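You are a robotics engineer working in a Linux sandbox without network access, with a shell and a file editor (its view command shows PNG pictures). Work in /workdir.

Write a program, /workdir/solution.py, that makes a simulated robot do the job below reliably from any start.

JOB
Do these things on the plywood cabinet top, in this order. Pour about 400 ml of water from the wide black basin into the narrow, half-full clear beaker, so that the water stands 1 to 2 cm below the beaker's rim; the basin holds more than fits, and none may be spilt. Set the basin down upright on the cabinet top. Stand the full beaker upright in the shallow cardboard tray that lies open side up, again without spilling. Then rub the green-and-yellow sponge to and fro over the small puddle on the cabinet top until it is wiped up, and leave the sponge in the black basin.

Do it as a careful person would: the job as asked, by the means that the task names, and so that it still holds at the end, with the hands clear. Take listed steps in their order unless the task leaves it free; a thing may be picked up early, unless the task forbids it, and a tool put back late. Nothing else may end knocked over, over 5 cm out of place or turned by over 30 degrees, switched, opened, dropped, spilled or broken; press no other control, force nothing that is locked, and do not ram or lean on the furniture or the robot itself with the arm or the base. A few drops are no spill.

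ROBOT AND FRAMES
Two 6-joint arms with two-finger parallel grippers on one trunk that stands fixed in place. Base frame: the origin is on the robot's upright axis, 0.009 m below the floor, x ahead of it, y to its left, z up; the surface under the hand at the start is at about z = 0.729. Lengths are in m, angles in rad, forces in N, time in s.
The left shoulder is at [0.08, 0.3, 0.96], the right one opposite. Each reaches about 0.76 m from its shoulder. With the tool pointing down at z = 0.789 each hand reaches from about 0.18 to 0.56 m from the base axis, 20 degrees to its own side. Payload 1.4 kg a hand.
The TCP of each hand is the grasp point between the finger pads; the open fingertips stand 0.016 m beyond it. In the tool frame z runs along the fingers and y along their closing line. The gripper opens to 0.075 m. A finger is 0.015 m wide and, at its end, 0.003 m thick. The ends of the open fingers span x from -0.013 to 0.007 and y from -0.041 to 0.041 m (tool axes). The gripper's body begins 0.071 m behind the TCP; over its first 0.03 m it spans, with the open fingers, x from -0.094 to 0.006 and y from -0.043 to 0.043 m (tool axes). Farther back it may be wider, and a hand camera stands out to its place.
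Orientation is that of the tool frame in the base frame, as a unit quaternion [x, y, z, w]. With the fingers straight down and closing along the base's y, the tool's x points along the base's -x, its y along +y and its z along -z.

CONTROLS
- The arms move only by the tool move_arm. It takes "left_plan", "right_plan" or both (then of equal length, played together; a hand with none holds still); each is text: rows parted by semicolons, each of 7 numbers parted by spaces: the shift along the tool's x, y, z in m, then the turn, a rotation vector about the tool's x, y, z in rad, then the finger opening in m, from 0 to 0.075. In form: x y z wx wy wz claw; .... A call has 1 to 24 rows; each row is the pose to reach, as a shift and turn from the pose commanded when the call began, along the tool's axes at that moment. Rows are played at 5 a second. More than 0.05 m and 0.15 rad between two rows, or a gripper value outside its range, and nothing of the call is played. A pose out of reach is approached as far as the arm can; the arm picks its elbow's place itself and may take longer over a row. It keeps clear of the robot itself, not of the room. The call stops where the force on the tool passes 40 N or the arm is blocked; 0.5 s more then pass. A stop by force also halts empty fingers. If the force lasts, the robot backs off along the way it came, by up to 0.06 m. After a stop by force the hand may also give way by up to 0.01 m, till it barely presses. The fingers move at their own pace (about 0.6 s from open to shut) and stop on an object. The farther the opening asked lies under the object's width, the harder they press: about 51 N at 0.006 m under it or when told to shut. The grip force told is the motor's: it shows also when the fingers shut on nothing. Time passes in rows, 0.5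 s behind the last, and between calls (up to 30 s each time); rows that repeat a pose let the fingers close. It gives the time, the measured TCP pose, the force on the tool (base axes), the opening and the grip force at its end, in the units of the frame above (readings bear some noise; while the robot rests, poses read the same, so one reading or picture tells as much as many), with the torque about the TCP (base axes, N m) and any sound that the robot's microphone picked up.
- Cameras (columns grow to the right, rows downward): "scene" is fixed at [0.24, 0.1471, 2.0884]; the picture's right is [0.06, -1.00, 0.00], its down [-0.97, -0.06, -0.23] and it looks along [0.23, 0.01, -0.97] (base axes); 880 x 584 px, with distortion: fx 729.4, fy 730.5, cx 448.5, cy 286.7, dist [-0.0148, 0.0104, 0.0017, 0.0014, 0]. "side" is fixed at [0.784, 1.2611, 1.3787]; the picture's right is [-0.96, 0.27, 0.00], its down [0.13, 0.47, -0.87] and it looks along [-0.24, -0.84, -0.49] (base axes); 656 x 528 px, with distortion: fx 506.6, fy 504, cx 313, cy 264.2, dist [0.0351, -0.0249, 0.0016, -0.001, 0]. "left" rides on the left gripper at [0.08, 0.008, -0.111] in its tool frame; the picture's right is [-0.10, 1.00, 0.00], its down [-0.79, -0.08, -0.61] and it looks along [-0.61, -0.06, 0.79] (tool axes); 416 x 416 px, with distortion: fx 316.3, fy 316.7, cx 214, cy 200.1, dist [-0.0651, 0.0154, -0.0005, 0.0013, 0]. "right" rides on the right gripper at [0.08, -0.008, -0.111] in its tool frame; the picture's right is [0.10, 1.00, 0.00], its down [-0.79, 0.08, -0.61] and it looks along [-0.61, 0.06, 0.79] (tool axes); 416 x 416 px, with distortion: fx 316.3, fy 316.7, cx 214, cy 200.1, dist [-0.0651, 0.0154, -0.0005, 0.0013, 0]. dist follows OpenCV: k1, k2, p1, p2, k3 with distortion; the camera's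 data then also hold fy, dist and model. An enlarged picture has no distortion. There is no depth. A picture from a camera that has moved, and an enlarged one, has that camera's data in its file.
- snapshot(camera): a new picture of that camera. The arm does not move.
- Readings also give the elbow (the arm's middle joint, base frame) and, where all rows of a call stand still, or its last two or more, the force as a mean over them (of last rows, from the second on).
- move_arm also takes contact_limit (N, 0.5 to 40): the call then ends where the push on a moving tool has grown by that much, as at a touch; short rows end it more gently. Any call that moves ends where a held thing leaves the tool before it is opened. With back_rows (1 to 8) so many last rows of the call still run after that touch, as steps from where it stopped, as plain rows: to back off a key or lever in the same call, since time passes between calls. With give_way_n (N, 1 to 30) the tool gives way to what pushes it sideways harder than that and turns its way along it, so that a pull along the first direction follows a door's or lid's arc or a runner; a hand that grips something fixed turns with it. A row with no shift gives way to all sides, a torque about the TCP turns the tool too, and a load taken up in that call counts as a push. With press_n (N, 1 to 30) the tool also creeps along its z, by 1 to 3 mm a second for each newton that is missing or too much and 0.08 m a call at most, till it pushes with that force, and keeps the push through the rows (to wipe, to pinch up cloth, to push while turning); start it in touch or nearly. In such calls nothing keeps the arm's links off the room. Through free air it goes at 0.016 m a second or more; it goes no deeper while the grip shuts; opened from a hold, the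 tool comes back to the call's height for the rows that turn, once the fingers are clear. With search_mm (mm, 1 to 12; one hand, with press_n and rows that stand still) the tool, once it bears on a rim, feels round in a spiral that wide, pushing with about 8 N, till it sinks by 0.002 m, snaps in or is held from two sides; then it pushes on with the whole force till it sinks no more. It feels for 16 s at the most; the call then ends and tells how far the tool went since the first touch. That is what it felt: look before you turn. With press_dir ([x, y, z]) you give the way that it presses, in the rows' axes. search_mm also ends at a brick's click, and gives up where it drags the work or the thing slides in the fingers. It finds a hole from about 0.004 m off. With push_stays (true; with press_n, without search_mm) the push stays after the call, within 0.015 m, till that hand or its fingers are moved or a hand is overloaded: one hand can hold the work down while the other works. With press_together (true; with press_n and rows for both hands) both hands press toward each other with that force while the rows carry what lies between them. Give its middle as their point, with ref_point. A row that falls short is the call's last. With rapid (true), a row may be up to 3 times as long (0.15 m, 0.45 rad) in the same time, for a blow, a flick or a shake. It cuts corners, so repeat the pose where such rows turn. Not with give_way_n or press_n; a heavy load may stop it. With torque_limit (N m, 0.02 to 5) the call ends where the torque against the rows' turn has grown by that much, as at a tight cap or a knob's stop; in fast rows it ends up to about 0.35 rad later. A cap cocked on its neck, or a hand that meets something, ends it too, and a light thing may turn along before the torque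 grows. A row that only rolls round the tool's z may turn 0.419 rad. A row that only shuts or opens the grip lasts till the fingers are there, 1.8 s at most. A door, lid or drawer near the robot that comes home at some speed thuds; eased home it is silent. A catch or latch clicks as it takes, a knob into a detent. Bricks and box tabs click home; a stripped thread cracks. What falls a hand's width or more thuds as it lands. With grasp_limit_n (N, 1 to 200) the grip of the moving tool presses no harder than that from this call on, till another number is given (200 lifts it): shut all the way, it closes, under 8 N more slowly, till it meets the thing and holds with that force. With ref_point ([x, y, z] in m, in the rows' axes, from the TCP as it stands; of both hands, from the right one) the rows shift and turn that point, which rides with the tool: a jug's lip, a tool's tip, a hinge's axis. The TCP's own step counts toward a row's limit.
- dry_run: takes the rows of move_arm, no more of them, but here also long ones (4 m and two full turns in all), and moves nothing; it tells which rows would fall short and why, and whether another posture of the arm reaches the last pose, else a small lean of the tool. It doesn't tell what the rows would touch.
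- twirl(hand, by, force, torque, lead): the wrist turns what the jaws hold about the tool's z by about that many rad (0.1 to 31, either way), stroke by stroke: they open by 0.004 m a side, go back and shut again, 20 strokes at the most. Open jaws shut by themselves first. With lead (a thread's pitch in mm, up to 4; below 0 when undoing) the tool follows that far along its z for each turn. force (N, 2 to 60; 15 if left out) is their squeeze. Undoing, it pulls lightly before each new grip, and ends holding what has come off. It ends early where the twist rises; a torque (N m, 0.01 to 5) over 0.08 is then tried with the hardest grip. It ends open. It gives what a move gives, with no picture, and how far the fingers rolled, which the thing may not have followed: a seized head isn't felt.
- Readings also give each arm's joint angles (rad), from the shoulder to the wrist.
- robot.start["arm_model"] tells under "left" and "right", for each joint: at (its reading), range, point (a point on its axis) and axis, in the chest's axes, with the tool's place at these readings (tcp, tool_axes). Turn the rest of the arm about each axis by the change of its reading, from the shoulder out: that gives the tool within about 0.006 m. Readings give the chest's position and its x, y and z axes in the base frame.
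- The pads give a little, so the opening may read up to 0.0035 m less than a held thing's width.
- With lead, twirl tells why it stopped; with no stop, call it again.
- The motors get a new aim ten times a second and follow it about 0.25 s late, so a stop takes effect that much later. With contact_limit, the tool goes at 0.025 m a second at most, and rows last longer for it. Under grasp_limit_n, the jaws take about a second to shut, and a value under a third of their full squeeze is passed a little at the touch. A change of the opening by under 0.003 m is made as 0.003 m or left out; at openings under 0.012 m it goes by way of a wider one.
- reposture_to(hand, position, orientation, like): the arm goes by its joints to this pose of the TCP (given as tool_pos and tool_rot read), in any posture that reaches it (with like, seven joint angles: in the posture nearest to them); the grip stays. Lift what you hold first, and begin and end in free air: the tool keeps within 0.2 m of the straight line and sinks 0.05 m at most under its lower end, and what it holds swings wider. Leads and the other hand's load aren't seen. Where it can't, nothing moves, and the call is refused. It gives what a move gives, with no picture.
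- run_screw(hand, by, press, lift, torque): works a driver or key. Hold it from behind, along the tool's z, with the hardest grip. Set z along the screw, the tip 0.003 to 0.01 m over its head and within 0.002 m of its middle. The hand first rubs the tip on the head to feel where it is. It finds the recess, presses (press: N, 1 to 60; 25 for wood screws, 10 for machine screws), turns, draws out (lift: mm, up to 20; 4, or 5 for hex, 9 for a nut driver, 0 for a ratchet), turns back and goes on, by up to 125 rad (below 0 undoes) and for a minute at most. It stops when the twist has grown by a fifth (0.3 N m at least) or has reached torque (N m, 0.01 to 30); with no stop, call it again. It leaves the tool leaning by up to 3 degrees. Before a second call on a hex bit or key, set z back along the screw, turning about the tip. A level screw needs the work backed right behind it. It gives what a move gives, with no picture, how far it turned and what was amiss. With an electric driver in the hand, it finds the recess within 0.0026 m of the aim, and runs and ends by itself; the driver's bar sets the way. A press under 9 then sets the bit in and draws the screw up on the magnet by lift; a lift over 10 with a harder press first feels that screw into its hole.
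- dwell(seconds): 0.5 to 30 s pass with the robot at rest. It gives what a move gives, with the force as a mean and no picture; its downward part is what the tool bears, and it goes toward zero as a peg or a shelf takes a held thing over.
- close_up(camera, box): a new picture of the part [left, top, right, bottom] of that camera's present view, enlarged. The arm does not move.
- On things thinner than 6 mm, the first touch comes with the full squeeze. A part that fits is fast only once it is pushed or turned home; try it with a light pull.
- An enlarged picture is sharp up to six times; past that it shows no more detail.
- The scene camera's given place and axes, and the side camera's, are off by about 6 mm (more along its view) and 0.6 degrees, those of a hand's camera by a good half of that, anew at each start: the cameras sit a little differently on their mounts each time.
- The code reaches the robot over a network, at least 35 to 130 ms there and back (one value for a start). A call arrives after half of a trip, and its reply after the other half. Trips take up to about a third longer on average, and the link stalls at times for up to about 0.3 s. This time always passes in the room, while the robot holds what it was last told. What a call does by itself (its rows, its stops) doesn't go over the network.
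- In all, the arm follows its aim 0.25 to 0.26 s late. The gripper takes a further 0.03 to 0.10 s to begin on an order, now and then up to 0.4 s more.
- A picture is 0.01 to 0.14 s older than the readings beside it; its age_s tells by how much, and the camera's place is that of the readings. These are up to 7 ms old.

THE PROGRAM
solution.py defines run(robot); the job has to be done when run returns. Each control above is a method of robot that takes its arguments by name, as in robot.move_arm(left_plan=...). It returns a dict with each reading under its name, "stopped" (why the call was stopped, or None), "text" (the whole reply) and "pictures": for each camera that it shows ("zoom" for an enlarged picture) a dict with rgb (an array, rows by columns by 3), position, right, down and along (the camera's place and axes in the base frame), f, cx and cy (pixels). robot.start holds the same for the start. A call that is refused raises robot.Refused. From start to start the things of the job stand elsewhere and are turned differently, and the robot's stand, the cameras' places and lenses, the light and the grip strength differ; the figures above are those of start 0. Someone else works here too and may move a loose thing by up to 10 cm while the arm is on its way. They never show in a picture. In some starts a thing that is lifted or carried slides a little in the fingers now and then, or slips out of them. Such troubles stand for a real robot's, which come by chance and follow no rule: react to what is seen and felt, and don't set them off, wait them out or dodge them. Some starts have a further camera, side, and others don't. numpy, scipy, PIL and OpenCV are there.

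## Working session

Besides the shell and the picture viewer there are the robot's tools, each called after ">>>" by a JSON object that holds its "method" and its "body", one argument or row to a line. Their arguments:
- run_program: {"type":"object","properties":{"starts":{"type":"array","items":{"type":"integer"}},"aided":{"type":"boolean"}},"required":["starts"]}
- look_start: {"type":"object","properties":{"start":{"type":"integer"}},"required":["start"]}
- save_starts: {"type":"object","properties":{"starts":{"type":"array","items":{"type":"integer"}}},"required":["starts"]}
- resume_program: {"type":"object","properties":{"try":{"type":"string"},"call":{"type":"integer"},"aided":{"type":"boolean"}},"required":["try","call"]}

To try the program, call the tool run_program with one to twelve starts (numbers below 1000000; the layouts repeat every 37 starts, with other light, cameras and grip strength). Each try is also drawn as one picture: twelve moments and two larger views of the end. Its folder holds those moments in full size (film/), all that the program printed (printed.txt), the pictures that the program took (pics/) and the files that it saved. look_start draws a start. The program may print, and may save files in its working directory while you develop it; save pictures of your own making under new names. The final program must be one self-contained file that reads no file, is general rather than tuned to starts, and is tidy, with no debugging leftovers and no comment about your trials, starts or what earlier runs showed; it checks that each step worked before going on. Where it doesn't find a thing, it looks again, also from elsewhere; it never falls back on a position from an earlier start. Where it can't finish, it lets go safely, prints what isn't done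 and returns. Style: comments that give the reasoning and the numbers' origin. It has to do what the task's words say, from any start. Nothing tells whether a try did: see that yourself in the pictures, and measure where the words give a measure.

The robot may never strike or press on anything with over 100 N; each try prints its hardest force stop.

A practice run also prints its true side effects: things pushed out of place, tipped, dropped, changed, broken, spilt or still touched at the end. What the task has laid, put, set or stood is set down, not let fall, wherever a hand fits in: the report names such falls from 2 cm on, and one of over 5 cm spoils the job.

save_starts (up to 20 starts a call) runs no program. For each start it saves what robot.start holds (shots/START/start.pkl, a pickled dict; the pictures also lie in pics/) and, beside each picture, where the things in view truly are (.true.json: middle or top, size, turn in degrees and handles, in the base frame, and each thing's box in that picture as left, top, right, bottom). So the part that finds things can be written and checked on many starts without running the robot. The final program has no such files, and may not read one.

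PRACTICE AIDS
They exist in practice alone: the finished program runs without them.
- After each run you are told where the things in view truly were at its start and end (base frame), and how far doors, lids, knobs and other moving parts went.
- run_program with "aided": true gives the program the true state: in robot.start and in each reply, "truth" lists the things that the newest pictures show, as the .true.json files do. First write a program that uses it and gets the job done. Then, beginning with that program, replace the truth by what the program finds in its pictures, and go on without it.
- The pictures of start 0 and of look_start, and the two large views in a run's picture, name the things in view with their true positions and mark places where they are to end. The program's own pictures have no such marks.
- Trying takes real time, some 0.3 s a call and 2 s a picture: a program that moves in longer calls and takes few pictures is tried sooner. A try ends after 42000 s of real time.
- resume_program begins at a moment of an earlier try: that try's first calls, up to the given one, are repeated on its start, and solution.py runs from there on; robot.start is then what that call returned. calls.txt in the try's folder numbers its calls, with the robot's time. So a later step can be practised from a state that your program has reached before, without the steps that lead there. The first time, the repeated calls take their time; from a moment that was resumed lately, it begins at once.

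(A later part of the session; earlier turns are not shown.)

View /workdir/dev/sh0.png

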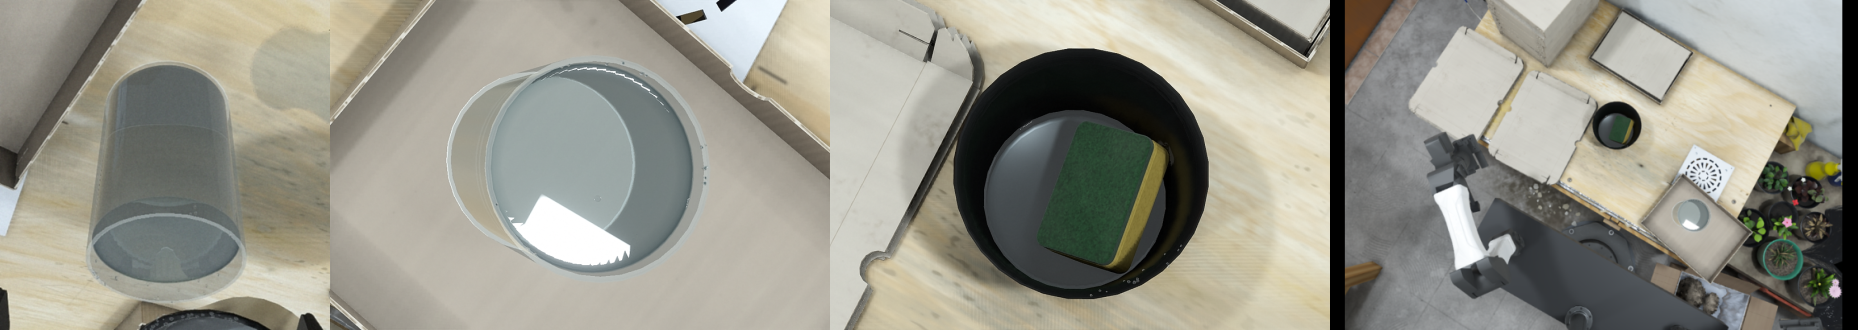

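```bash
cd /workdir/dev; cat mk.sh; wc -l src/*; cat src/10_geometry.py src/20_arm.py
```

```text
#!/bin/bash
# mk.sh [experiment] : development build with the logging wrapper
cd /workdir/dev; cat src/*.py $1 wrap.py dbg.py > sol.py && cp sol.py ../solution.py && python3 -c "import sol"
  181 src/10_geometry.py
  260 src/20_arm.py
  179 src/30_calib.py
   98 src/40_vessel.py
  255 src/50_see.py
  190 src/60_hold.py
  499 src/70_job.py
 1662 total
import itertools
import operator

import cv2
import numpy as np
from scipy import ndimage
from scipy.optimize import least_squares
from scipy.spatial.transform import Rotation

UP = np.array([0.0, 0.0, 1.0])
HALF_TURN = np.diag([-1.0, -1.0, 1.0, 1.0])
DEG = np.pi / 180
inv = np.linalg.inv
norm = np.linalg.norm
RATING = operator.itemgetter(0)


class Trouble(Exception):
    """A step can't be finished; the text says why."""


# ------------------------------------------------------------------ geometry

def turn(vector):
    return cv2.Rodrigues(np.asarray(vector, float))[0]


def turn_vector(R):
    return Rotation.from_matrix(R).as_rotvec()


def rx(angle):
    return turn([angle, 0, 0])


def ry(angle):
    return turn([0, angle, 0])


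def rz(angle):
    return turn([0, 0, angle])


def pose(position=(0, 0, 0), R=np.eye(3)):
    T = np.eye(4)
    T[:3, :3], T[:3, 3] = R, position
    return T


def small_pose(six):
    return pose(six[3:6], turn(six[:3]))


def apply(T, points):
    return np.asarray(points, float) @ T[:3, :3].T + T[:3, 3]


def raised(T, height):
    return pose(UP * height) @ T


def blend(A, B, share):
    R = A[:3, :3] @ turn(share * turn_vector(A[:3, :3].T @ B[:3, :3]))
    return pose(A[:3, 3] + share * (B[:3, 3] - A[:3, 3]), R)


def apart(A, B):
    """Distance and angle between two poses."""
    return norm(B[:3, 3] - A[:3, 3]), norm(turn_vector(A[:3, :3].T @ B[:3, :3]))


def heading(angle):
    return np.stack([np.cos(angle), np.sin(angle), np.zeros_like(angle, float)], -1)


def ring(radius, height=0.0, count=36):
    return radius * heading(np.arange(count) * 2 * np.pi / count) + height * UP


def blur(image, sigma):
    return cv2.GaussianBlur(np.asarray(image, np.float32), (0, 0), sigma)


def disc(radius):
    size = 2 * int(round(radius)) + 1
    return cv2.getStructuringElement(cv2.MORPH_ELLIPSE, (size, size))


class Grid:
    """A level raster: rows run along the base's x, columns along its y."""

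    def __init__(self, low, high, step):
        self.low, self.step = np.asarray(low, float)[:2], step
        axes = [np.arange(low[k], high[k], step) for k in (0, 1)]
        self.xy = np.stack(np.meshgrid(*axes, indexing="ij"), -1)

    @classmethod
    def around(cls, middle, reach, step):
        return cls(np.asarray(middle) - reach, np.asarray(middle) + reach, step)

    def at_height(self, z):
        return np.dstack([self.xy, np.full(self.xy.shape[:2], z)])

    def place(self, cells):
        return self.low + self.step * np.asarray(cells)

    def cell(self, places):
        return (np.asarray(places)[..., :2] - self.low) / self.step

    def value(self, image, places):
        cells = np.moveaxis(self.cell(places), -1, 0)
        return ndimage.map_coordinates(np.asarray(image, float), cells, order=1)


class View:
    """A picture freed of its lens distortion, with the camera's pose."""

    def __init__(self, picture):
        self.K = np.array([[picture["f"], 0, picture["cx"]],
                           [0, picture.get("fy", picture["f"]), picture["cy"]], [0, 0, 1.0]])
        self.rgb = np.ascontiguousarray(picture["rgb"])
        if picture.get("dist") is not None:
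            self.rgb = cv2.undistort(self.rgb, self.K, np.asarray(picture["dist"], float))
        axes = np.array([picture["right"], picture["down"], picture["along"]], float).T
        self.told = pose(picture["position"], Rotation.from_matrix(axes).as_matrix())
        self.pose = self.told
        self.balls = np.zeros((0, 4))       # the arms at that moment

    def project(self, points):
        local = apply(inv(self.pose), points)
        return (local @ self.K.T)[..., :2] / np.maximum(local[..., 2:], 1e-3)

    def rays(self, pixels):
        """Directions in the camera's own axes."""
        pixels = np.asarray(pixels, float)
        return np.concatenate([pixels, np.ones_like(pixels[..., :1])], -1) @ inv(self.K).T

    def shows(self, pixels):
        return ((pixels >= 1) & (pixels <= np.array(self.rgb.shape[1::-1]) - 2)).all(-1)

    def scale(self, point):
        """Pixels to the metre at that point's distance."""
        return self.K[0, 0] / max(apply(inv(self.pose), point)[2], 0.05)

    def sample(self, pixels, smooth=0.0):
        image = blur(self.rgb, smooth) if smooth > 0.4 else self.rgb.astype(np.float32)
        pixels = np.clip(pixels, -1e4, 1e4).astype(np.float32)
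        return cv2.remap(image, pixels, None, cv2.INTER_LINEAR, borderMode=cv2.BORDER_REPLICATE)

    def flatten(self, grid, z, solid=None):
        """The picture laid on the level plane z, and which cells are in view.

        Those behind the arms are not, nor those behind a solid given by its corners.
        """
        points = grid.at_height(z)
        pixels = self.project(points)
        smooth = 0.4 * grid.step * self.K[0, 0] / norm(points.mean((0, 1)) - self.pose[:3, 3])
        clear = np.ones(self.rgb.shape[:2], np.uint8)
        for ball in self.balls[apply(inv(self.pose), self.balls[:, :3])[:, 2] > 2 * self.balls[:, 3]]:
            cv2.circle(clear, np.int32(self.project(ball[:3])).tolist(),
                       int(1.25 * ball[3] * self.scale(ball[:3])), 0, -1)
        if solid is not None and (apply(inv(self.pose), solid)[:, 2] > 0.02).all():
            cv2.fillConvexPoly(clear, cv2.convexHull(np.int32(self.project(solid))), 0)
        clear = cv2.remap(clear, np.float32(np.clip(pixels, -9, 1e4)), None, cv2.INTER_NEAREST)
        return self.sample(pixels, smooth), self.shows(pixels) & (clear > 0)


def hit_level(camera, rays, z):
    """Where rays, given in a camera's axes, meet the level plane z."""
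    way = rays @ camera[:3, :3].T
    return camera[:3, 3] + way * (z - camera[2, 3]) / way[..., 2:]


def hidden(eye, points, balls):
    """Which of the points lie behind one of the balls (x, y, z, radius), seen from the eye."""
    balls = balls[norm(balls[:, :3] - eye, axis=1) > 1.5 * balls[:, 3]]     # not its own housing
    to_point, to_ball = points - eye, balls[:, :3] - eye
    share = np.clip(to_point @ to_ball.T / (to_point ** 2).sum(1)[:, None], 0, 1)
    return (norm(share[..., None] * to_point[:, None] - to_ball, axis=-1) < balls[:, 3]).any(1)


# ---------------------------------------------------------------------- arms

# Link lengths and joint ranges are those of robot.start["arm_model"], with all six joints
# counted the same way round on both arms.
SHOULDER = np.array([0.06, 0.3, 0.96])
LINKS = ([0, 0, 0.264], [-0.06, 0, 0.245], [0, 0, 0.074])
WRIST_TO_TCP = np.array([0.044, 0, 0.1663])
JOINT_LOW = np.array([-2.58, -1.536, 0.035, -1.536, -1.536, -2.059])
JOINT_HIGH = np.array([2.58, 2.059, 3.054, 1.536, 1.536, 2.059])
STRAIGHT_ELBOW = np.arctan2(0.06, 0.245)
FINGERS_DOWN = np.diag([-1.0, 1.0, -1.0])
WIDE_OPEN = 0.075
# N m per rad: a known load's torque over the angle by which each joint trails its command.
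STIFFNESS = np.array([80.0, 80.0, 80.0, 10.0, 10.0, 10.0])
# Friction, as the angle by which each joint stops short; on the low side, so as not to overshoot.
FRICTION = np.array([0.15, 0.6, 0.3, 0.3, 0.35, 0.25]) * DEG
# It grows with the load: a weight reads heavier going up, and lighter going down, by this share.
GEAR_LOSS = 0.12
# Balls (x, y, z, radius in the tool frame) that cover a shut finger, and those that cover the
# gripper's body, the wrist and the camera on its stalk.
FINGER_BALLS = np.array([[-0.002, 0.002, 0.010, 0.007], [-0.005, 0.004, -0.008, 0.011],
                         [-0.016, 0.005, -0.030, 0.020], [-0.016, 0.008, -0.060, 0.023],
                         [-0.060, 0.005, -0.060, 0.022]])
BODY_BALLS = np.array([[x, side * y, -0.092, 0.027] for side in (1, -1)
                       for x, y in ((-0.017, 0.04), (-0.072, 0.025))]
                      + [[-0.044, 0, -0.125, 0.035], [-0.044, 0, -0.166, 0.04],
                         [0.02, 0, -0.118, 0.012], [0.05, 0, -0.118, 0.012],
                         [0.085, 0, -0.117, 0.022]])


def tool_axes(azimuth, pitch=0.0, lean=0.0, roll=0.0):
    """Fingers down, then pitched toward the azimuth, leant to its left and rolled."""
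    return rz(azimuth) @ rx(lean) @ ry(-pitch) @ FINGERS_DOWN @ rz(roll)


class Arm:
    """One arm. All poses are true ones: the calibrated joint offsets are handled in here."""

    def __init__(self, rig, side):
        self.rig, self.side = rig, side
        self.sign = 1 if side == "left" else -1
        self.shoulder = SHOULDER * [1, self.sign, 1]
        self.offsets = np.zeros(6)      # true minus read joint angles
        self.shift = np.zeros(3)        # true minus read place of the whole arm
        self.way = np.zeros(6)          # which way each joint last went, from -1 to 1
        self.bias = np.zeros(6)         # commanded on top, against what the model leaves out
        self.load = np.zeros(4)         # what it carries: weight times (x, y, z, 1), tool frame
        self.command = self.told()
        self.aim = self.told()
        self.home = self.joints(self.told())
        self.claw = WIDE_OPEN
        self.mount = inv(self.told()) @ View(rig.robot.start["pictures"][side]).told

    def read(self, name):
        return np.asarray(self.rig.reply[f"{self.side}_{name}"], float)

    def told(self):
        axes = Rotation.from_quat(self.read("tool_rot")).as_matrix()
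        return pose(self.read("tool_pos") + self.shift, axes)

    def now(self):
        return self.forward(self.joints(self.told()) + self.offsets)

    def bearing(self, point):
        return np.arctan2(point[1] - self.shoulder[1], point[0] - self.shoulder[0])

    def chain(self, q):
        """The tool's pose, and a point on and the direction of each joint's axis."""
        R = rz(q[0])
        points, axes = [self.shoulder, self.shoulder + R @ [0.02, 0, 0]], [UP] + 3 * [R[:, 1]]
        for angle, link in zip(q[1:4], LINKS):
            R = R @ ry(angle)
            points.append(points[-1] + R @ link)
        axes.append(R[:, 0])
        R = R @ rx(q[4]) @ rz(q[5])
        T = pose(points[-1] + R @ WRIST_TO_TCP, R)
        return T, np.array(points + points[-1:]), np.array(axes + [R[:, 2]])

    def forward(self, q):
        return self.chain(q)[0]

    def joints(self, T):
        """Inverse kinematics, elbow up; out of reach the elbow comes out straight."""
        wrist = T[:3, 3] - T[:3, :3] @ WRIST_TO_TCP - self.shoulder
        swing = np.arctan2(wrist[1], wrist[0])
        M = rz(-swing) @ T[:3, :3]
        pitch = np.arctan2(M[0, 2], M[2, 2]) % (2 * np.pi)
        out = np.hypot(*wrist[:2]) - 0.02 - LINKS[2][2] * np.sin(pitch)
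        up = wrist[2] - LINKS[2][2] * np.cos(pitch)
        a, b = norm(LINKS[0]), norm(LINKS[1])
        bend = np.arccos(np.clip((out ** 2 + up ** 2 - a * a - b * b) / (2 * a * b), -1, 1))
        lift = np.arctan2(out, up) - np.arctan2(b * np.sin(bend), a + b * np.cos(bend))
        elbow = bend + STRAIGHT_ELBOW
        return np.array([swing, lift, elbow, pitch - lift - elbow,
                         -np.arcsin(np.clip(M[1, 2], -1, 1)), np.arctan2(M[1, 0], M[1, 1])])

    def margin(self, *poses):
        """Radians left to the nearest joint limit or, counted half, to a straight elbow."""
        q = np.array([self.joints(T) for T in poses])
        read = q - self.offsets
        return min((read - JOINT_LOW).min(), (JOINT_HIGH - read).min(),
                   (q[:, 2].min() - STRAIGHT_ELBOW) / 2)

    def balls(self, *poses):
        """Hand and arm in these poses as balls (x, y, z, radius), to check clearances."""
        finger = FINGER_BALLS + [0, self.claw / 2, 0, 0]
        hand, found = np.r_[finger, finger * [1, -1, 1, 1], BODY_BALLS], []
        for T in poses:
            _, points, axes = self.chain(self.joints(T))
            links = np.r_[np.linspace(points[1], points[2], 4), np.linspace(points[2], points[3], 5),
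                          [points[4] - 0.05 * axes[4]]]
            found += [np.c_[apply(T, hand[:, :3]), hand[:, 3]],
                      np.c_[links, np.full(len(links), 0.045)]]
        return np.concatenate(found)

    def steer(self, change):
        """Friction turns round within about half a degree of travel."""
        self.way = np.clip(self.way + change / 0.005, -1, 1)

    def order(self):
        """The pose to command so that the soft arm, with its load, comes to rest at its aim."""
        q = self.joints(self.aim)
        _, points, axes = self.chain(q)
        torque = (axes * np.cross((self.aim @ self.load)[:3] - self.load[3] * points, UP)).sum(1)
        sag = torque / STIFFNESS
        friction = self.way * (FRICTION + GEAR_LOSS * np.abs(sag))
        return self.forward(q - self.offsets + self.bias + sag + friction)

    def play(self, path, load=None):
        """One row for each pose. Returns why the arm stopped early, or None.

        The load changes evenly to the one given, or is given row by row.
        """
        if np.ndim(load) < 2:
            load = np.linspace(self.load, self.load if load is None else load, len(path) + 1)[1:]
        goals = [self.command]
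        for T, self.load in zip(path, load):
            self.steer(self.joints(T) - self.joints(self.aim))
            self.aim = T
            last, goal = goals[-1], self.order()
            rows = int(max(np.array(apart(last, goal)) / [0.049, 0.148])) + 1     # a row's limits
            goals += [blend(last, goal, (row + 1) / rows) for row in range(rows)]
        for first in range(1, len(goals), 24):
            part = goals[first:first + 24]
            steps = [inv(self.command) @ T for T in part]
            plan = "; ".join(" ".join(f"{v:.5f}" for v in
                                      [*S[:3, 3], *turn_vector(S[:3, :3]), self.claw])
                             for S in steps)
            reply = self.rig.call("move_arm", **{f"{self.side}_plan": plan})
            self.command = part[-1]
            if reply["stopped"] or any("out of reach" in name for name in reply):
                self.command = self.told()
                self.relax()
                return reply["stopped"] or "out of reach"
        return None

    def relax(self):
        """From the next row on, aim for where the hand is, so that it presses on nothing."""
        self.aim, self.way, self.bias = self.now(), np.zeros(6), np.zeros(6)

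    def move(self, *goals, step=0.04, spin=0.12, ease=False):
        """Straight lines, at `step` m and `spin` rad a row; `ease` starts and stops softly."""
        path, start = [], self.aim
        for goal in goals:
            distance, angle = apart(start, goal)
            rows = int(max(distance / step, angle / spin) * (np.pi / 2 if ease else 1)) + 1
            shares = np.arange(1, rows + 1) / rows
            if ease:
                shares = (1 - np.cos(np.pi * shares)) / 2
            path += [blend(start, goal, share) for share in shares]
            start = goal
        return self.play(path)

    def travel(self, goal):
        """Through free air by the joints, which can't run into a limit on the way."""
        a, b, path = self.joints(self.aim), self.joints(goal), []
        floor = min(self.aim[2, 3], goal[2, 3])
        for share in np.linspace(0, 1, int(np.abs(b - a).max() / 0.35) + 2)[1:]:
            q = a + share * (b - a)
            tcp = self.forward(q)[:3, 3]
            q[1] -= max(floor - tcp[2], 0) / norm((tcp - self.shoulder)[:2])     # never dip
            path.append(self.forward(q))
        return self.move(*path)

    def tucked(self, azimuth):
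        place = self.shoulder + 0.28 * heading(azimuth) + 0.04 * UP
        return pose(place, tool_axes(azimuth, 25 * DEG))

    def reach_out(self, goal):
        """Swing round drawn in, then stretch, so as not to sweep over the tall things aside."""
        stop = self.travel(self.tucked(self.joints(goal)[0])) or self.travel(goal)
        if stop:
            raise Trouble(f"the {self.side} arm was stopped: {stop}")

    def park(self):
        """Draw in and swing out to the side, where the arm hides nothing from the scene camera."""
        goal = self.tucked(50 * DEG * self.sign)
        if apart(self.aim, goal)[0] > 0.03:
            self.travel(self.tucked(self.joints(self.aim)[0]))
            self.travel(goal)

    def settle(self, rounds=2, gain=0.6):
        """Take out what the soft joints lag behind the aim."""
        for _ in range(rounds):
            lag = self.joints(self.aim) - self.joints(self.now())
            self.bias += np.clip(gain * lag, -0.03, 0.03)
            self.steer(lag)
            self.play([self.aim])

    def grip(self, opening):
        self.claw = opening
        self.play([self.aim] * 2)


class Rig:
    """The robot with its cameras."""

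    def __init__(self, robot):
        self.robot, self.reply = robot, robot.start
        self.left, self.right = Arm(self, "left"), Arm(self, "right")
        self.arms = {"left": self.left, "right": self.right}
        self.wide = {name: View(robot.start["pictures"][name]) for name in ("scene", *self.arms)}
        self.scene_pose = self.wide["scene"].told
        self.top = 0.72     # height of the cabinet top: the task's rough figure, till calibrated

    def call(self, control, **arguments):
        reply = getattr(self.robot, control)(**arguments)
        if "left_tool_pos" in reply:
            self.reply = reply
        return reply

    def park(self):
        for arm in self.arms.values():
            arm.park()

    def camera_pose(self, name):
        arm = self.arms.get(name)
        return arm.now() @ arm.mount if arm else self.scene_pose

    def box_round(self, name, points):
        wide = self.wide[name]
        wide.pose = self.camera_pose(name)
        pixels, size = wide.project(points), np.array(wide.rgb.shape[1::-1])
        low = np.clip(pixels.min(0), 0, size - 40)
        return np.r_[low, np.clip(pixels.max(0), low + 40, size)]

    def look(self, name, points=None, box=None):
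        """A new picture, enlarged round the points or the box if one is given."""
        if points is not None:
            box = self.box_round(name, points)
        if box is None:
            view = View(self.call("snapshot", camera=name)["pictures"][name])
        else:
            reply = self.call("close_up", camera=name, box=[int(v) for v in box])
            view = View(reply["pictures"]["zoom"])
        view.pose = self.camera_pose(name)
        view.balls = np.concatenate([arm.balls(arm.now()) for arm in self.arms.values()])
        return view
```

```bash
cd /workdir/dev; cat src/30_calib.py src/40_vessel.py
```

```text
# --------------------------------------------------------------- calibration

# All that either arm can reach on the cabinet, with a border.
WORK_LOW, WORK_HIGH = np.array([0.18, -0.66]), np.array([1.04, 0.48])
# Middle of the last 4 mm of the open fingers' outline, in the tool frame.
FINGERTIPS = np.array([[0.004, -0.0400, 0.0135], [0.004, 0.0400, 0.0135]])
# Places over the cabinet (for the left arm) with pitch, lean and roll in degrees: each shows
# the top to the hand camera, and together they work every joint.
SURVEY_POSES = (((0.42, 0.19, 0.97), 8, 0, 0), ((0.53, 0.21, 0.98), 22, -15, 65),
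                ((0.60, 0.13, 1.00), 45, 25, 95), ((0.50, -0.02, 0.98), 30, -20, -70),
                ((0.42, 0.03, 0.96), 14, 20, -35))


class Overview:
    """Pictures that together cover the work area."""

    def __init__(self, top, tiles):
        self.top, self.tiles = top, tiles

    def flatten(self, grid, z, solid=None):
        image = np.zeros(grid.xy.shape[:2] + (3,), np.float32)
        seen = np.zeros(grid.xy.shape[:2], bool)
        for tile in self.tiles:
            part, shown = tile.flatten(grid, z, solid)
            image[shown], seen = part[shown], seen | shown
        return image, seen


def scene_overview(rig):
    """The scene camera's, enlarged in four parts."""
    left, top, right, bottom = rig.box_round("scene", [
        [x, y, rig.top] for x in (WORK_LOW[0], WORK_HIGH[0]) for y in (WORK_LOW[1], WORK_HIGH[1])])
    u, v = (left + right) / 2, (top + bottom) / 2
    return Overview(rig.top, [rig.look("scene", box=[a, b, c, d])
                              for a, c in ((left, u + 6), (u - 6, right))
                              for b, d in ((top, v + 6), (v - 6, bottom))])


def hand_overview(rig):
    return Overview(rig.top, [view for arm in rig.arms.values() for view, _ in survey(rig, arm)])


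def survey(rig, arm):
    """The hand camera's pictures of the top, each with the joint angles as read."""
    found = []
    for place, pitch, lean, roll in SURVEY_POSES:
        place = np.array(place) * [1, arm.sign, 1]
        arm.travel(pose(place, tool_axes(arm.bearing(place), pitch * DEG,
                                         lean * DEG * arm.sign, roll * DEG * arm.sign)))
        found.append((rig.look(arm.side), arm.joints(arm.told())))
    arm.park()
    return found


def grain(image, seen):
    """Fine detail of the bright surfaces, whatever the light; dark things are masked out."""
    level = np.log(image + 20) @ np.float32([0.2, 0.3, 0.5])
    bright = image.mean(-1)
    mask = cv2.erode(np.uint8(seen & (bright > 0.5 * np.percentile(bright[seen], 80))), disc(2))
    fine, coarse = (blur(level * mask, s) / (blur(mask, s) + 1e-6) for s in (1, 3))
    return np.tanh((fine - coarse) * mask / 0.02), mask


def peak_shift(before, peak, after):
    """Where a parabola through three samples has its top."""
    return 0.5 * (before - after) / np.minimum(before + after - 2 * peak, -1e-9)


def match_grain(view, pattern, grid, z):
    """Pairs of a hand camera's rays and the spots of the mapped top that they meet."""
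    half = 14
    flat = np.array([[grid.step, 0, grid.low[0]], [0, grid.step, grid.low[1]], [0, 0, z], [0, 0, 1]])
    cell_to_pixel = view.K @ inv(view.pose)[:3] @ flat
    cells = grid.cell(grid.xy)
    offset = grid.at_height(z) - view.pose[:3, 3]
    steep = (norm(offset, axis=-1) < 2.25 * -offset[..., 2]) & (offset @ view.pose[:3, 2] > 0)
    # The first search covers 6 degrees of error; each fit straightens the next one's patches.
    for search, tolerance in ((40, 4.0), (10, 1.5), (3, 0.6)):
        pixels = cv2.perspectiveTransform(cells, cell_to_pixel)
        detail, mask = grain(view.sample(pixels), view.shows(pixels) & steep)
        edge, pairs = half + search, []
        usable = cv2.blur(np.float32(mask), (2 * half + 1,) * 2)[edge:-edge:10, edge:-edge:10] > 0.8
        for i, j in np.argwhere(usable) * 10 + edge:
            fit = cv2.matchTemplate(pattern[i - edge:i + edge + 1, j - edge:j + edge + 1],
                                    detail[i - half:i + half + 1, j - half:j + half + 1],
                                    cv2.TM_CCOEFF_NORMED)
            a, b = np.unravel_index(fit.argmax(), fit.shape)
            if fit[a, b] > 0.5 and 0 < a < 2 * search and 0 < b < 2 * search:
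                pairs.append([i, j, i + a - search + peak_shift(*fit[a - 1:a + 2, b]),
                              j + b - search + peak_shift(*fit[a, b - 1:b + 2])])
        if len(pairs) < 30:
            return None
        here, there = np.float32(pairs)[:, :2].copy(), np.float32(pairs)[:, 2:].copy()
        H, agree = cv2.findHomography(here, there, cv2.RANSAC, tolerance)
        if H is None or agree.sum() < 30:
            return None
        cell_to_pixel = cell_to_pixel @ inv(H)
    there = there[agree.ravel() > 0].astype(float)
    there = there[np.linspace(0, len(there) - 1, 30).astype(int)]
    pixels = cv2.perspectiveTransform(there[None], cell_to_pixel)[0]
    return view.rays(pixels), np.c_[grid.place(there), np.full(len(there), z)]


def fingertip_rays(views, mount):
    """The fingers are what stays dark in all of a hand's pictures."""
    gray = np.max([blur(view.rgb.mean(-1), 0.6) for view in views], 0)
    expected = apply(inv(mount), FINGERTIPS) @ views[0].K.T
    tips = []
    for u, v in (expected[:, :2] / expected[:, 2:] - 40).astype(int):
        patch = cv2.resize(gray[v:v + 80, u:u + 80], None, fx=4, fy=4, interpolation=cv2.INTER_CUBIC)
        parts, _ = ndimage.label(patch < (np.percentile(patch, 1) + np.median(patch)) / 2)
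        if not parts[-1].any():
            return None
        rows, columns = np.nonzero(parts == np.bincount(parts[-1])[1:].argmax() + 1)
        end = rows < rows.min() + 32
        tips.append([u + (columns[end].mean() - 1.5) / 4, v + (rows[end].mean() - 1.5) / 4])
    return views[0].rays(tips)


def calibrate(rig):
    """Bring both arms, three cameras and the cabinet top into one frame.

    The hands lie up to 6 degrees off their readings, too much for a full beaker. The plywood's
    grain, seen by the scene camera and from several poses of each hand, gives the joint offsets,
    the cameras' true places and the top's height in one least-squares fit.
    """
    grid = Grid(WORK_LOW, WORK_HIGH, 0.0015)
    rig.park()
    pattern, _ = grain(*scene_overview(rig).flatten(grid, rig.top))
    sights, tips = [], {}
    homes = {arm: arm.home for arm in (rig.right, rig.left)}
    for arm in homes:
        views, angles = zip(*survey(rig, arm))
        for view, q in zip(views, angles):
            pairs = match_grain(view, pattern, grid, rig.top)
            if pairs:
                sights.append((arm, q, pairs[0], apply(inv(rig.scene_pose), pairs[1])))
        if sum(sight[0] is arm for sight in sights) < 2:
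            raise Trouble(f"the {arm.side} camera doesn't make out the cabinet top")
        tips[arm] = fingertip_rays(views, arm.mount)

    # Unknowns, in units of the errors that the robot's description gives: the scene camera, the
    # top's height, and for each arm its joint offsets, its camera's seat and the few millimetres
    # by which the TCP is off in the start pose.
    arm_spread = ([0.006, 0.012, 0.012, 0.06, 0.04, 0.05] + 3 * [0.004] + [0.003, 0.003, 0.005]
                  + 3 * [0.002])
    spread = np.array(3 * [0.008] + [0.005, 0.005, 0.01] + [0.015] + 2 * arm_spread)

    def unpack(scaled):
        x, found = scaled * spread, {}
        for (arm, home), part in zip(homes.items(), x[7:].reshape(2, -1)):
            shift = part[12:] + (arm.forward(home) - arm.forward(home + part[:6]))[:3, 3]
            found[arm] = part[:6], shift, arm.mount @ small_pose(part[6:])
        return rig.scene_pose @ small_pose(x), rig.top + x[6], found

    def misfit(scaled):
        scene, top, found = unpack(scaled)
        errors = [0.3 * scaled]
        for arm, q, hand_rays, scene_rays in sights:
            offsets, shift, mount = found[arm]
            camera = pose(shift) @ arm.forward(q + offsets) @ mount
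            gap = hit_level(camera, hand_rays, top) - hit_level(scene, scene_rays, top)
            errors.append(gap[:, :2].ravel() / 0.01)
        for arm, rays in tips.items():
            if rays is not None:
                seen = hit_level(found[arm][2], rays, FINGERTIPS[0, 2])
                errors.append((seen - FINGERTIPS)[:, :2].ravel() / 0.002)
        return np.concatenate(errors)

    fit = least_squares(misfit, np.zeros(len(spread)), loss="soft_l1")
    DBG('calib', locals())
    rig.scene_pose, rig.top, found = unpack(fit.x)
    for arm, (offsets, shift, mount) in found.items():
        q = arm.joints(arm.command)
        arm.offsets, arm.shift, arm.mount = offsets, shift, mount
        arm.shoulder = arm.shoulder + shift
        arm.command, arm.aim = arm.forward(q), arm.forward(q + offsets)


# ------------------------------------------------------------------- vessels

class Vessel:
    """A round, thin-walled vessel. Its frame sits in the middle of its foot, z up its axis."""

    def __init__(self, name, height, radii, grasp, weight):
        self.name, self.height = name, height
        self.foot, neck, self.rim = radii       # outside: at the foot, atop the wall, of the rim
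        self.grasp = grasp                      # see pinch()
        self.weight = weight                    # empty, in N
        self.slope = np.arctan2(neck - self.foot, height)
        # Its inside as cubes of 4 mm, to reckon volumes and centres of mass at any tilt.
        across = np.arange(-0.086, 0.09, 0.004)
        cubes = np.stack(np.meshgrid(across, across, np.arange(WALL + 0.002, height, 0.004)), -1)
        self.cubes = cubes[norm(cubes[..., :2], axis=-1) < self.inner(cubes[..., 2])]
        # What stays below the lowest point of the rim, tilt by tilt.
        self.tilts = np.arange(0, 84, 2) * DEG
        ups = np.array([-np.sin(self.tilts), 0 * self.tilts, np.cos(self.tilts)])
        below = ([self.inner(height), 0, height] - self.cubes) @ ups
        self.kept = CUBE_LITRES * np.clip(below / 0.004 + 0.5, 0, 1).sum(0)

    def inner(self, height):
        return self.foot - WALL + height * np.tan(self.slope)

    def litres_at(self, level):
        return 1000 * np.pi * self.inner((level + WALL) / 2) ** 2 * (level - WALL)

    def litres_kept(self, tilt):
        return np.interp(tilt, self.tilts, self.kept)

    def brim_tilt(self, litres):
        """The tilt at which so much water reaches the lip."""
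        return np.interp(-litres, -self.kept, self.tilts)

    def load(self, place, litres):
        """Weight times (x, y, z, 1) of its centre of mass, in the vessel's frame."""
        lowest = np.argsort(self.cubes @ place[2, :3])[:max(int(litres / CUBE_LITRES), 1)]
        return (9.8 * litres * np.r_[self.cubes[lowest].mean(0), 1]
                + self.weight * np.array([0, 0, 0.4 * self.height, 1]))

    def gap(self, place, balls, hollow=False):
        """Least distance from these balls to the vessel, taken as solid, or to its wall alone."""
        local = apply(inv(place), balls[:, :3])
        radius = np.interp(local[:, 2], [0, self.height], [self.foot, self.rim])
        out = norm(local[:, :2], axis=1) - radius
        if hollow:
            out = np.abs(out + WALL) - WALL
        over = np.abs(local[:, 2] - self.height / 2) - self.height / 2
        distance = np.where((out > 0) & (over > 0), np.hypot(out, over), np.maximum(out, over))
        return (distance - balls[:, 3]).min()

    def outline(self, place, border=0.0):
        """Points round its foot and its rim."""
        return apply(place, np.r_[ring(self.foot + border, -border),
                                  ring(self.rim + border, self.height + border)])

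    def contour(self, place, view):
        """The closed line on the vessel, in its own frame, that the view sees as its outline."""
        points = np.concatenate([ring(r, z, 72) for r, z in (
            (self.foot - 0.005, 0), (self.foot + 0.001, 0.008), (self.rim, self.height))])
        pixels = view.project(apply(place, points))
        hull = cv2.convexHull(np.float32(pixels), returnPoints=False).ravel()
        hull = np.r_[hull, hull[0]]
        length = np.r_[0, np.cumsum(norm(np.diff(pixels[hull], axis=0), axis=1))]
        even = np.linspace(0, length[-1], 100, endpoint=False)
        return np.stack([np.interp(even, length, axis) for axis in points[hull].T], -1)

    def balls(self, place):
        return np.c_[self.outline(place), np.zeros(72)]

    def pinch(self, pitch, way):
        """The tool's pose in the vessel's frame when it pinches the wall on the side `way` of y.

        Both vessels are wider than the gripper opens. The fingers lie flat on the wall, pitched
        forward for reach, and go as deep as the gripper's body (0.071 m behind the TCP) lets
        them, since the water's weight levers them apart. `grasp` gives the wall's radius and lean
        3 cm under the rim, and how far the TCP lies ahead of the wall's apex: a thick rim meets
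        the slanting fingers behind their pads, and a squeeze beside the apex spins the vessel.
        """
        depth = min(0.071 * np.cos(pitch) - 0.006 * np.sin(pitch) - 0.012, 0.032)
        radius, lean, ahead = self.grasp
        return (pose([ahead, way * radius, self.height - 0.03], rx(-way * lean))
                @ pose((0.03 - depth) * UP, ry(-pitch) @ FINGERS_DOWN))


# Sizes are read off enlarged pictures of the two; the weights are those of so much plastic.
WALL = 0.003
CUBE_LITRES = 1000 * 0.004 ** 3
BASIN = Vessel("basin", 0.107, (0.0655, 0.0805, 0.086), (0.075, 12 * DEG, 0.008), 1.1)
BEAKER = Vessel("beaker", 0.140, (0.0495, 0.056, 0.056), (0.0535, 1 * DEG, 0.0), 0.9)
TRAY_INSIDE, TRAY_OUTSIDE = np.array([0.212, 0.3]), np.array([0.24, 0.316])
TRAY_WALL, TRAY_FLOOR = 0.037, 0.004
SPONGE = np.array([0.09, 0.06, 0.032])


def room_in_tray(tray, beaker):
    """From the foot of a beaker at that place to the tray's nearest wall; negative outside."""
    return (TRAY_INSIDE / 2 - np.abs((inv(tray) @ beaker)[:2, 3])).min() - BEAKER.foot
```

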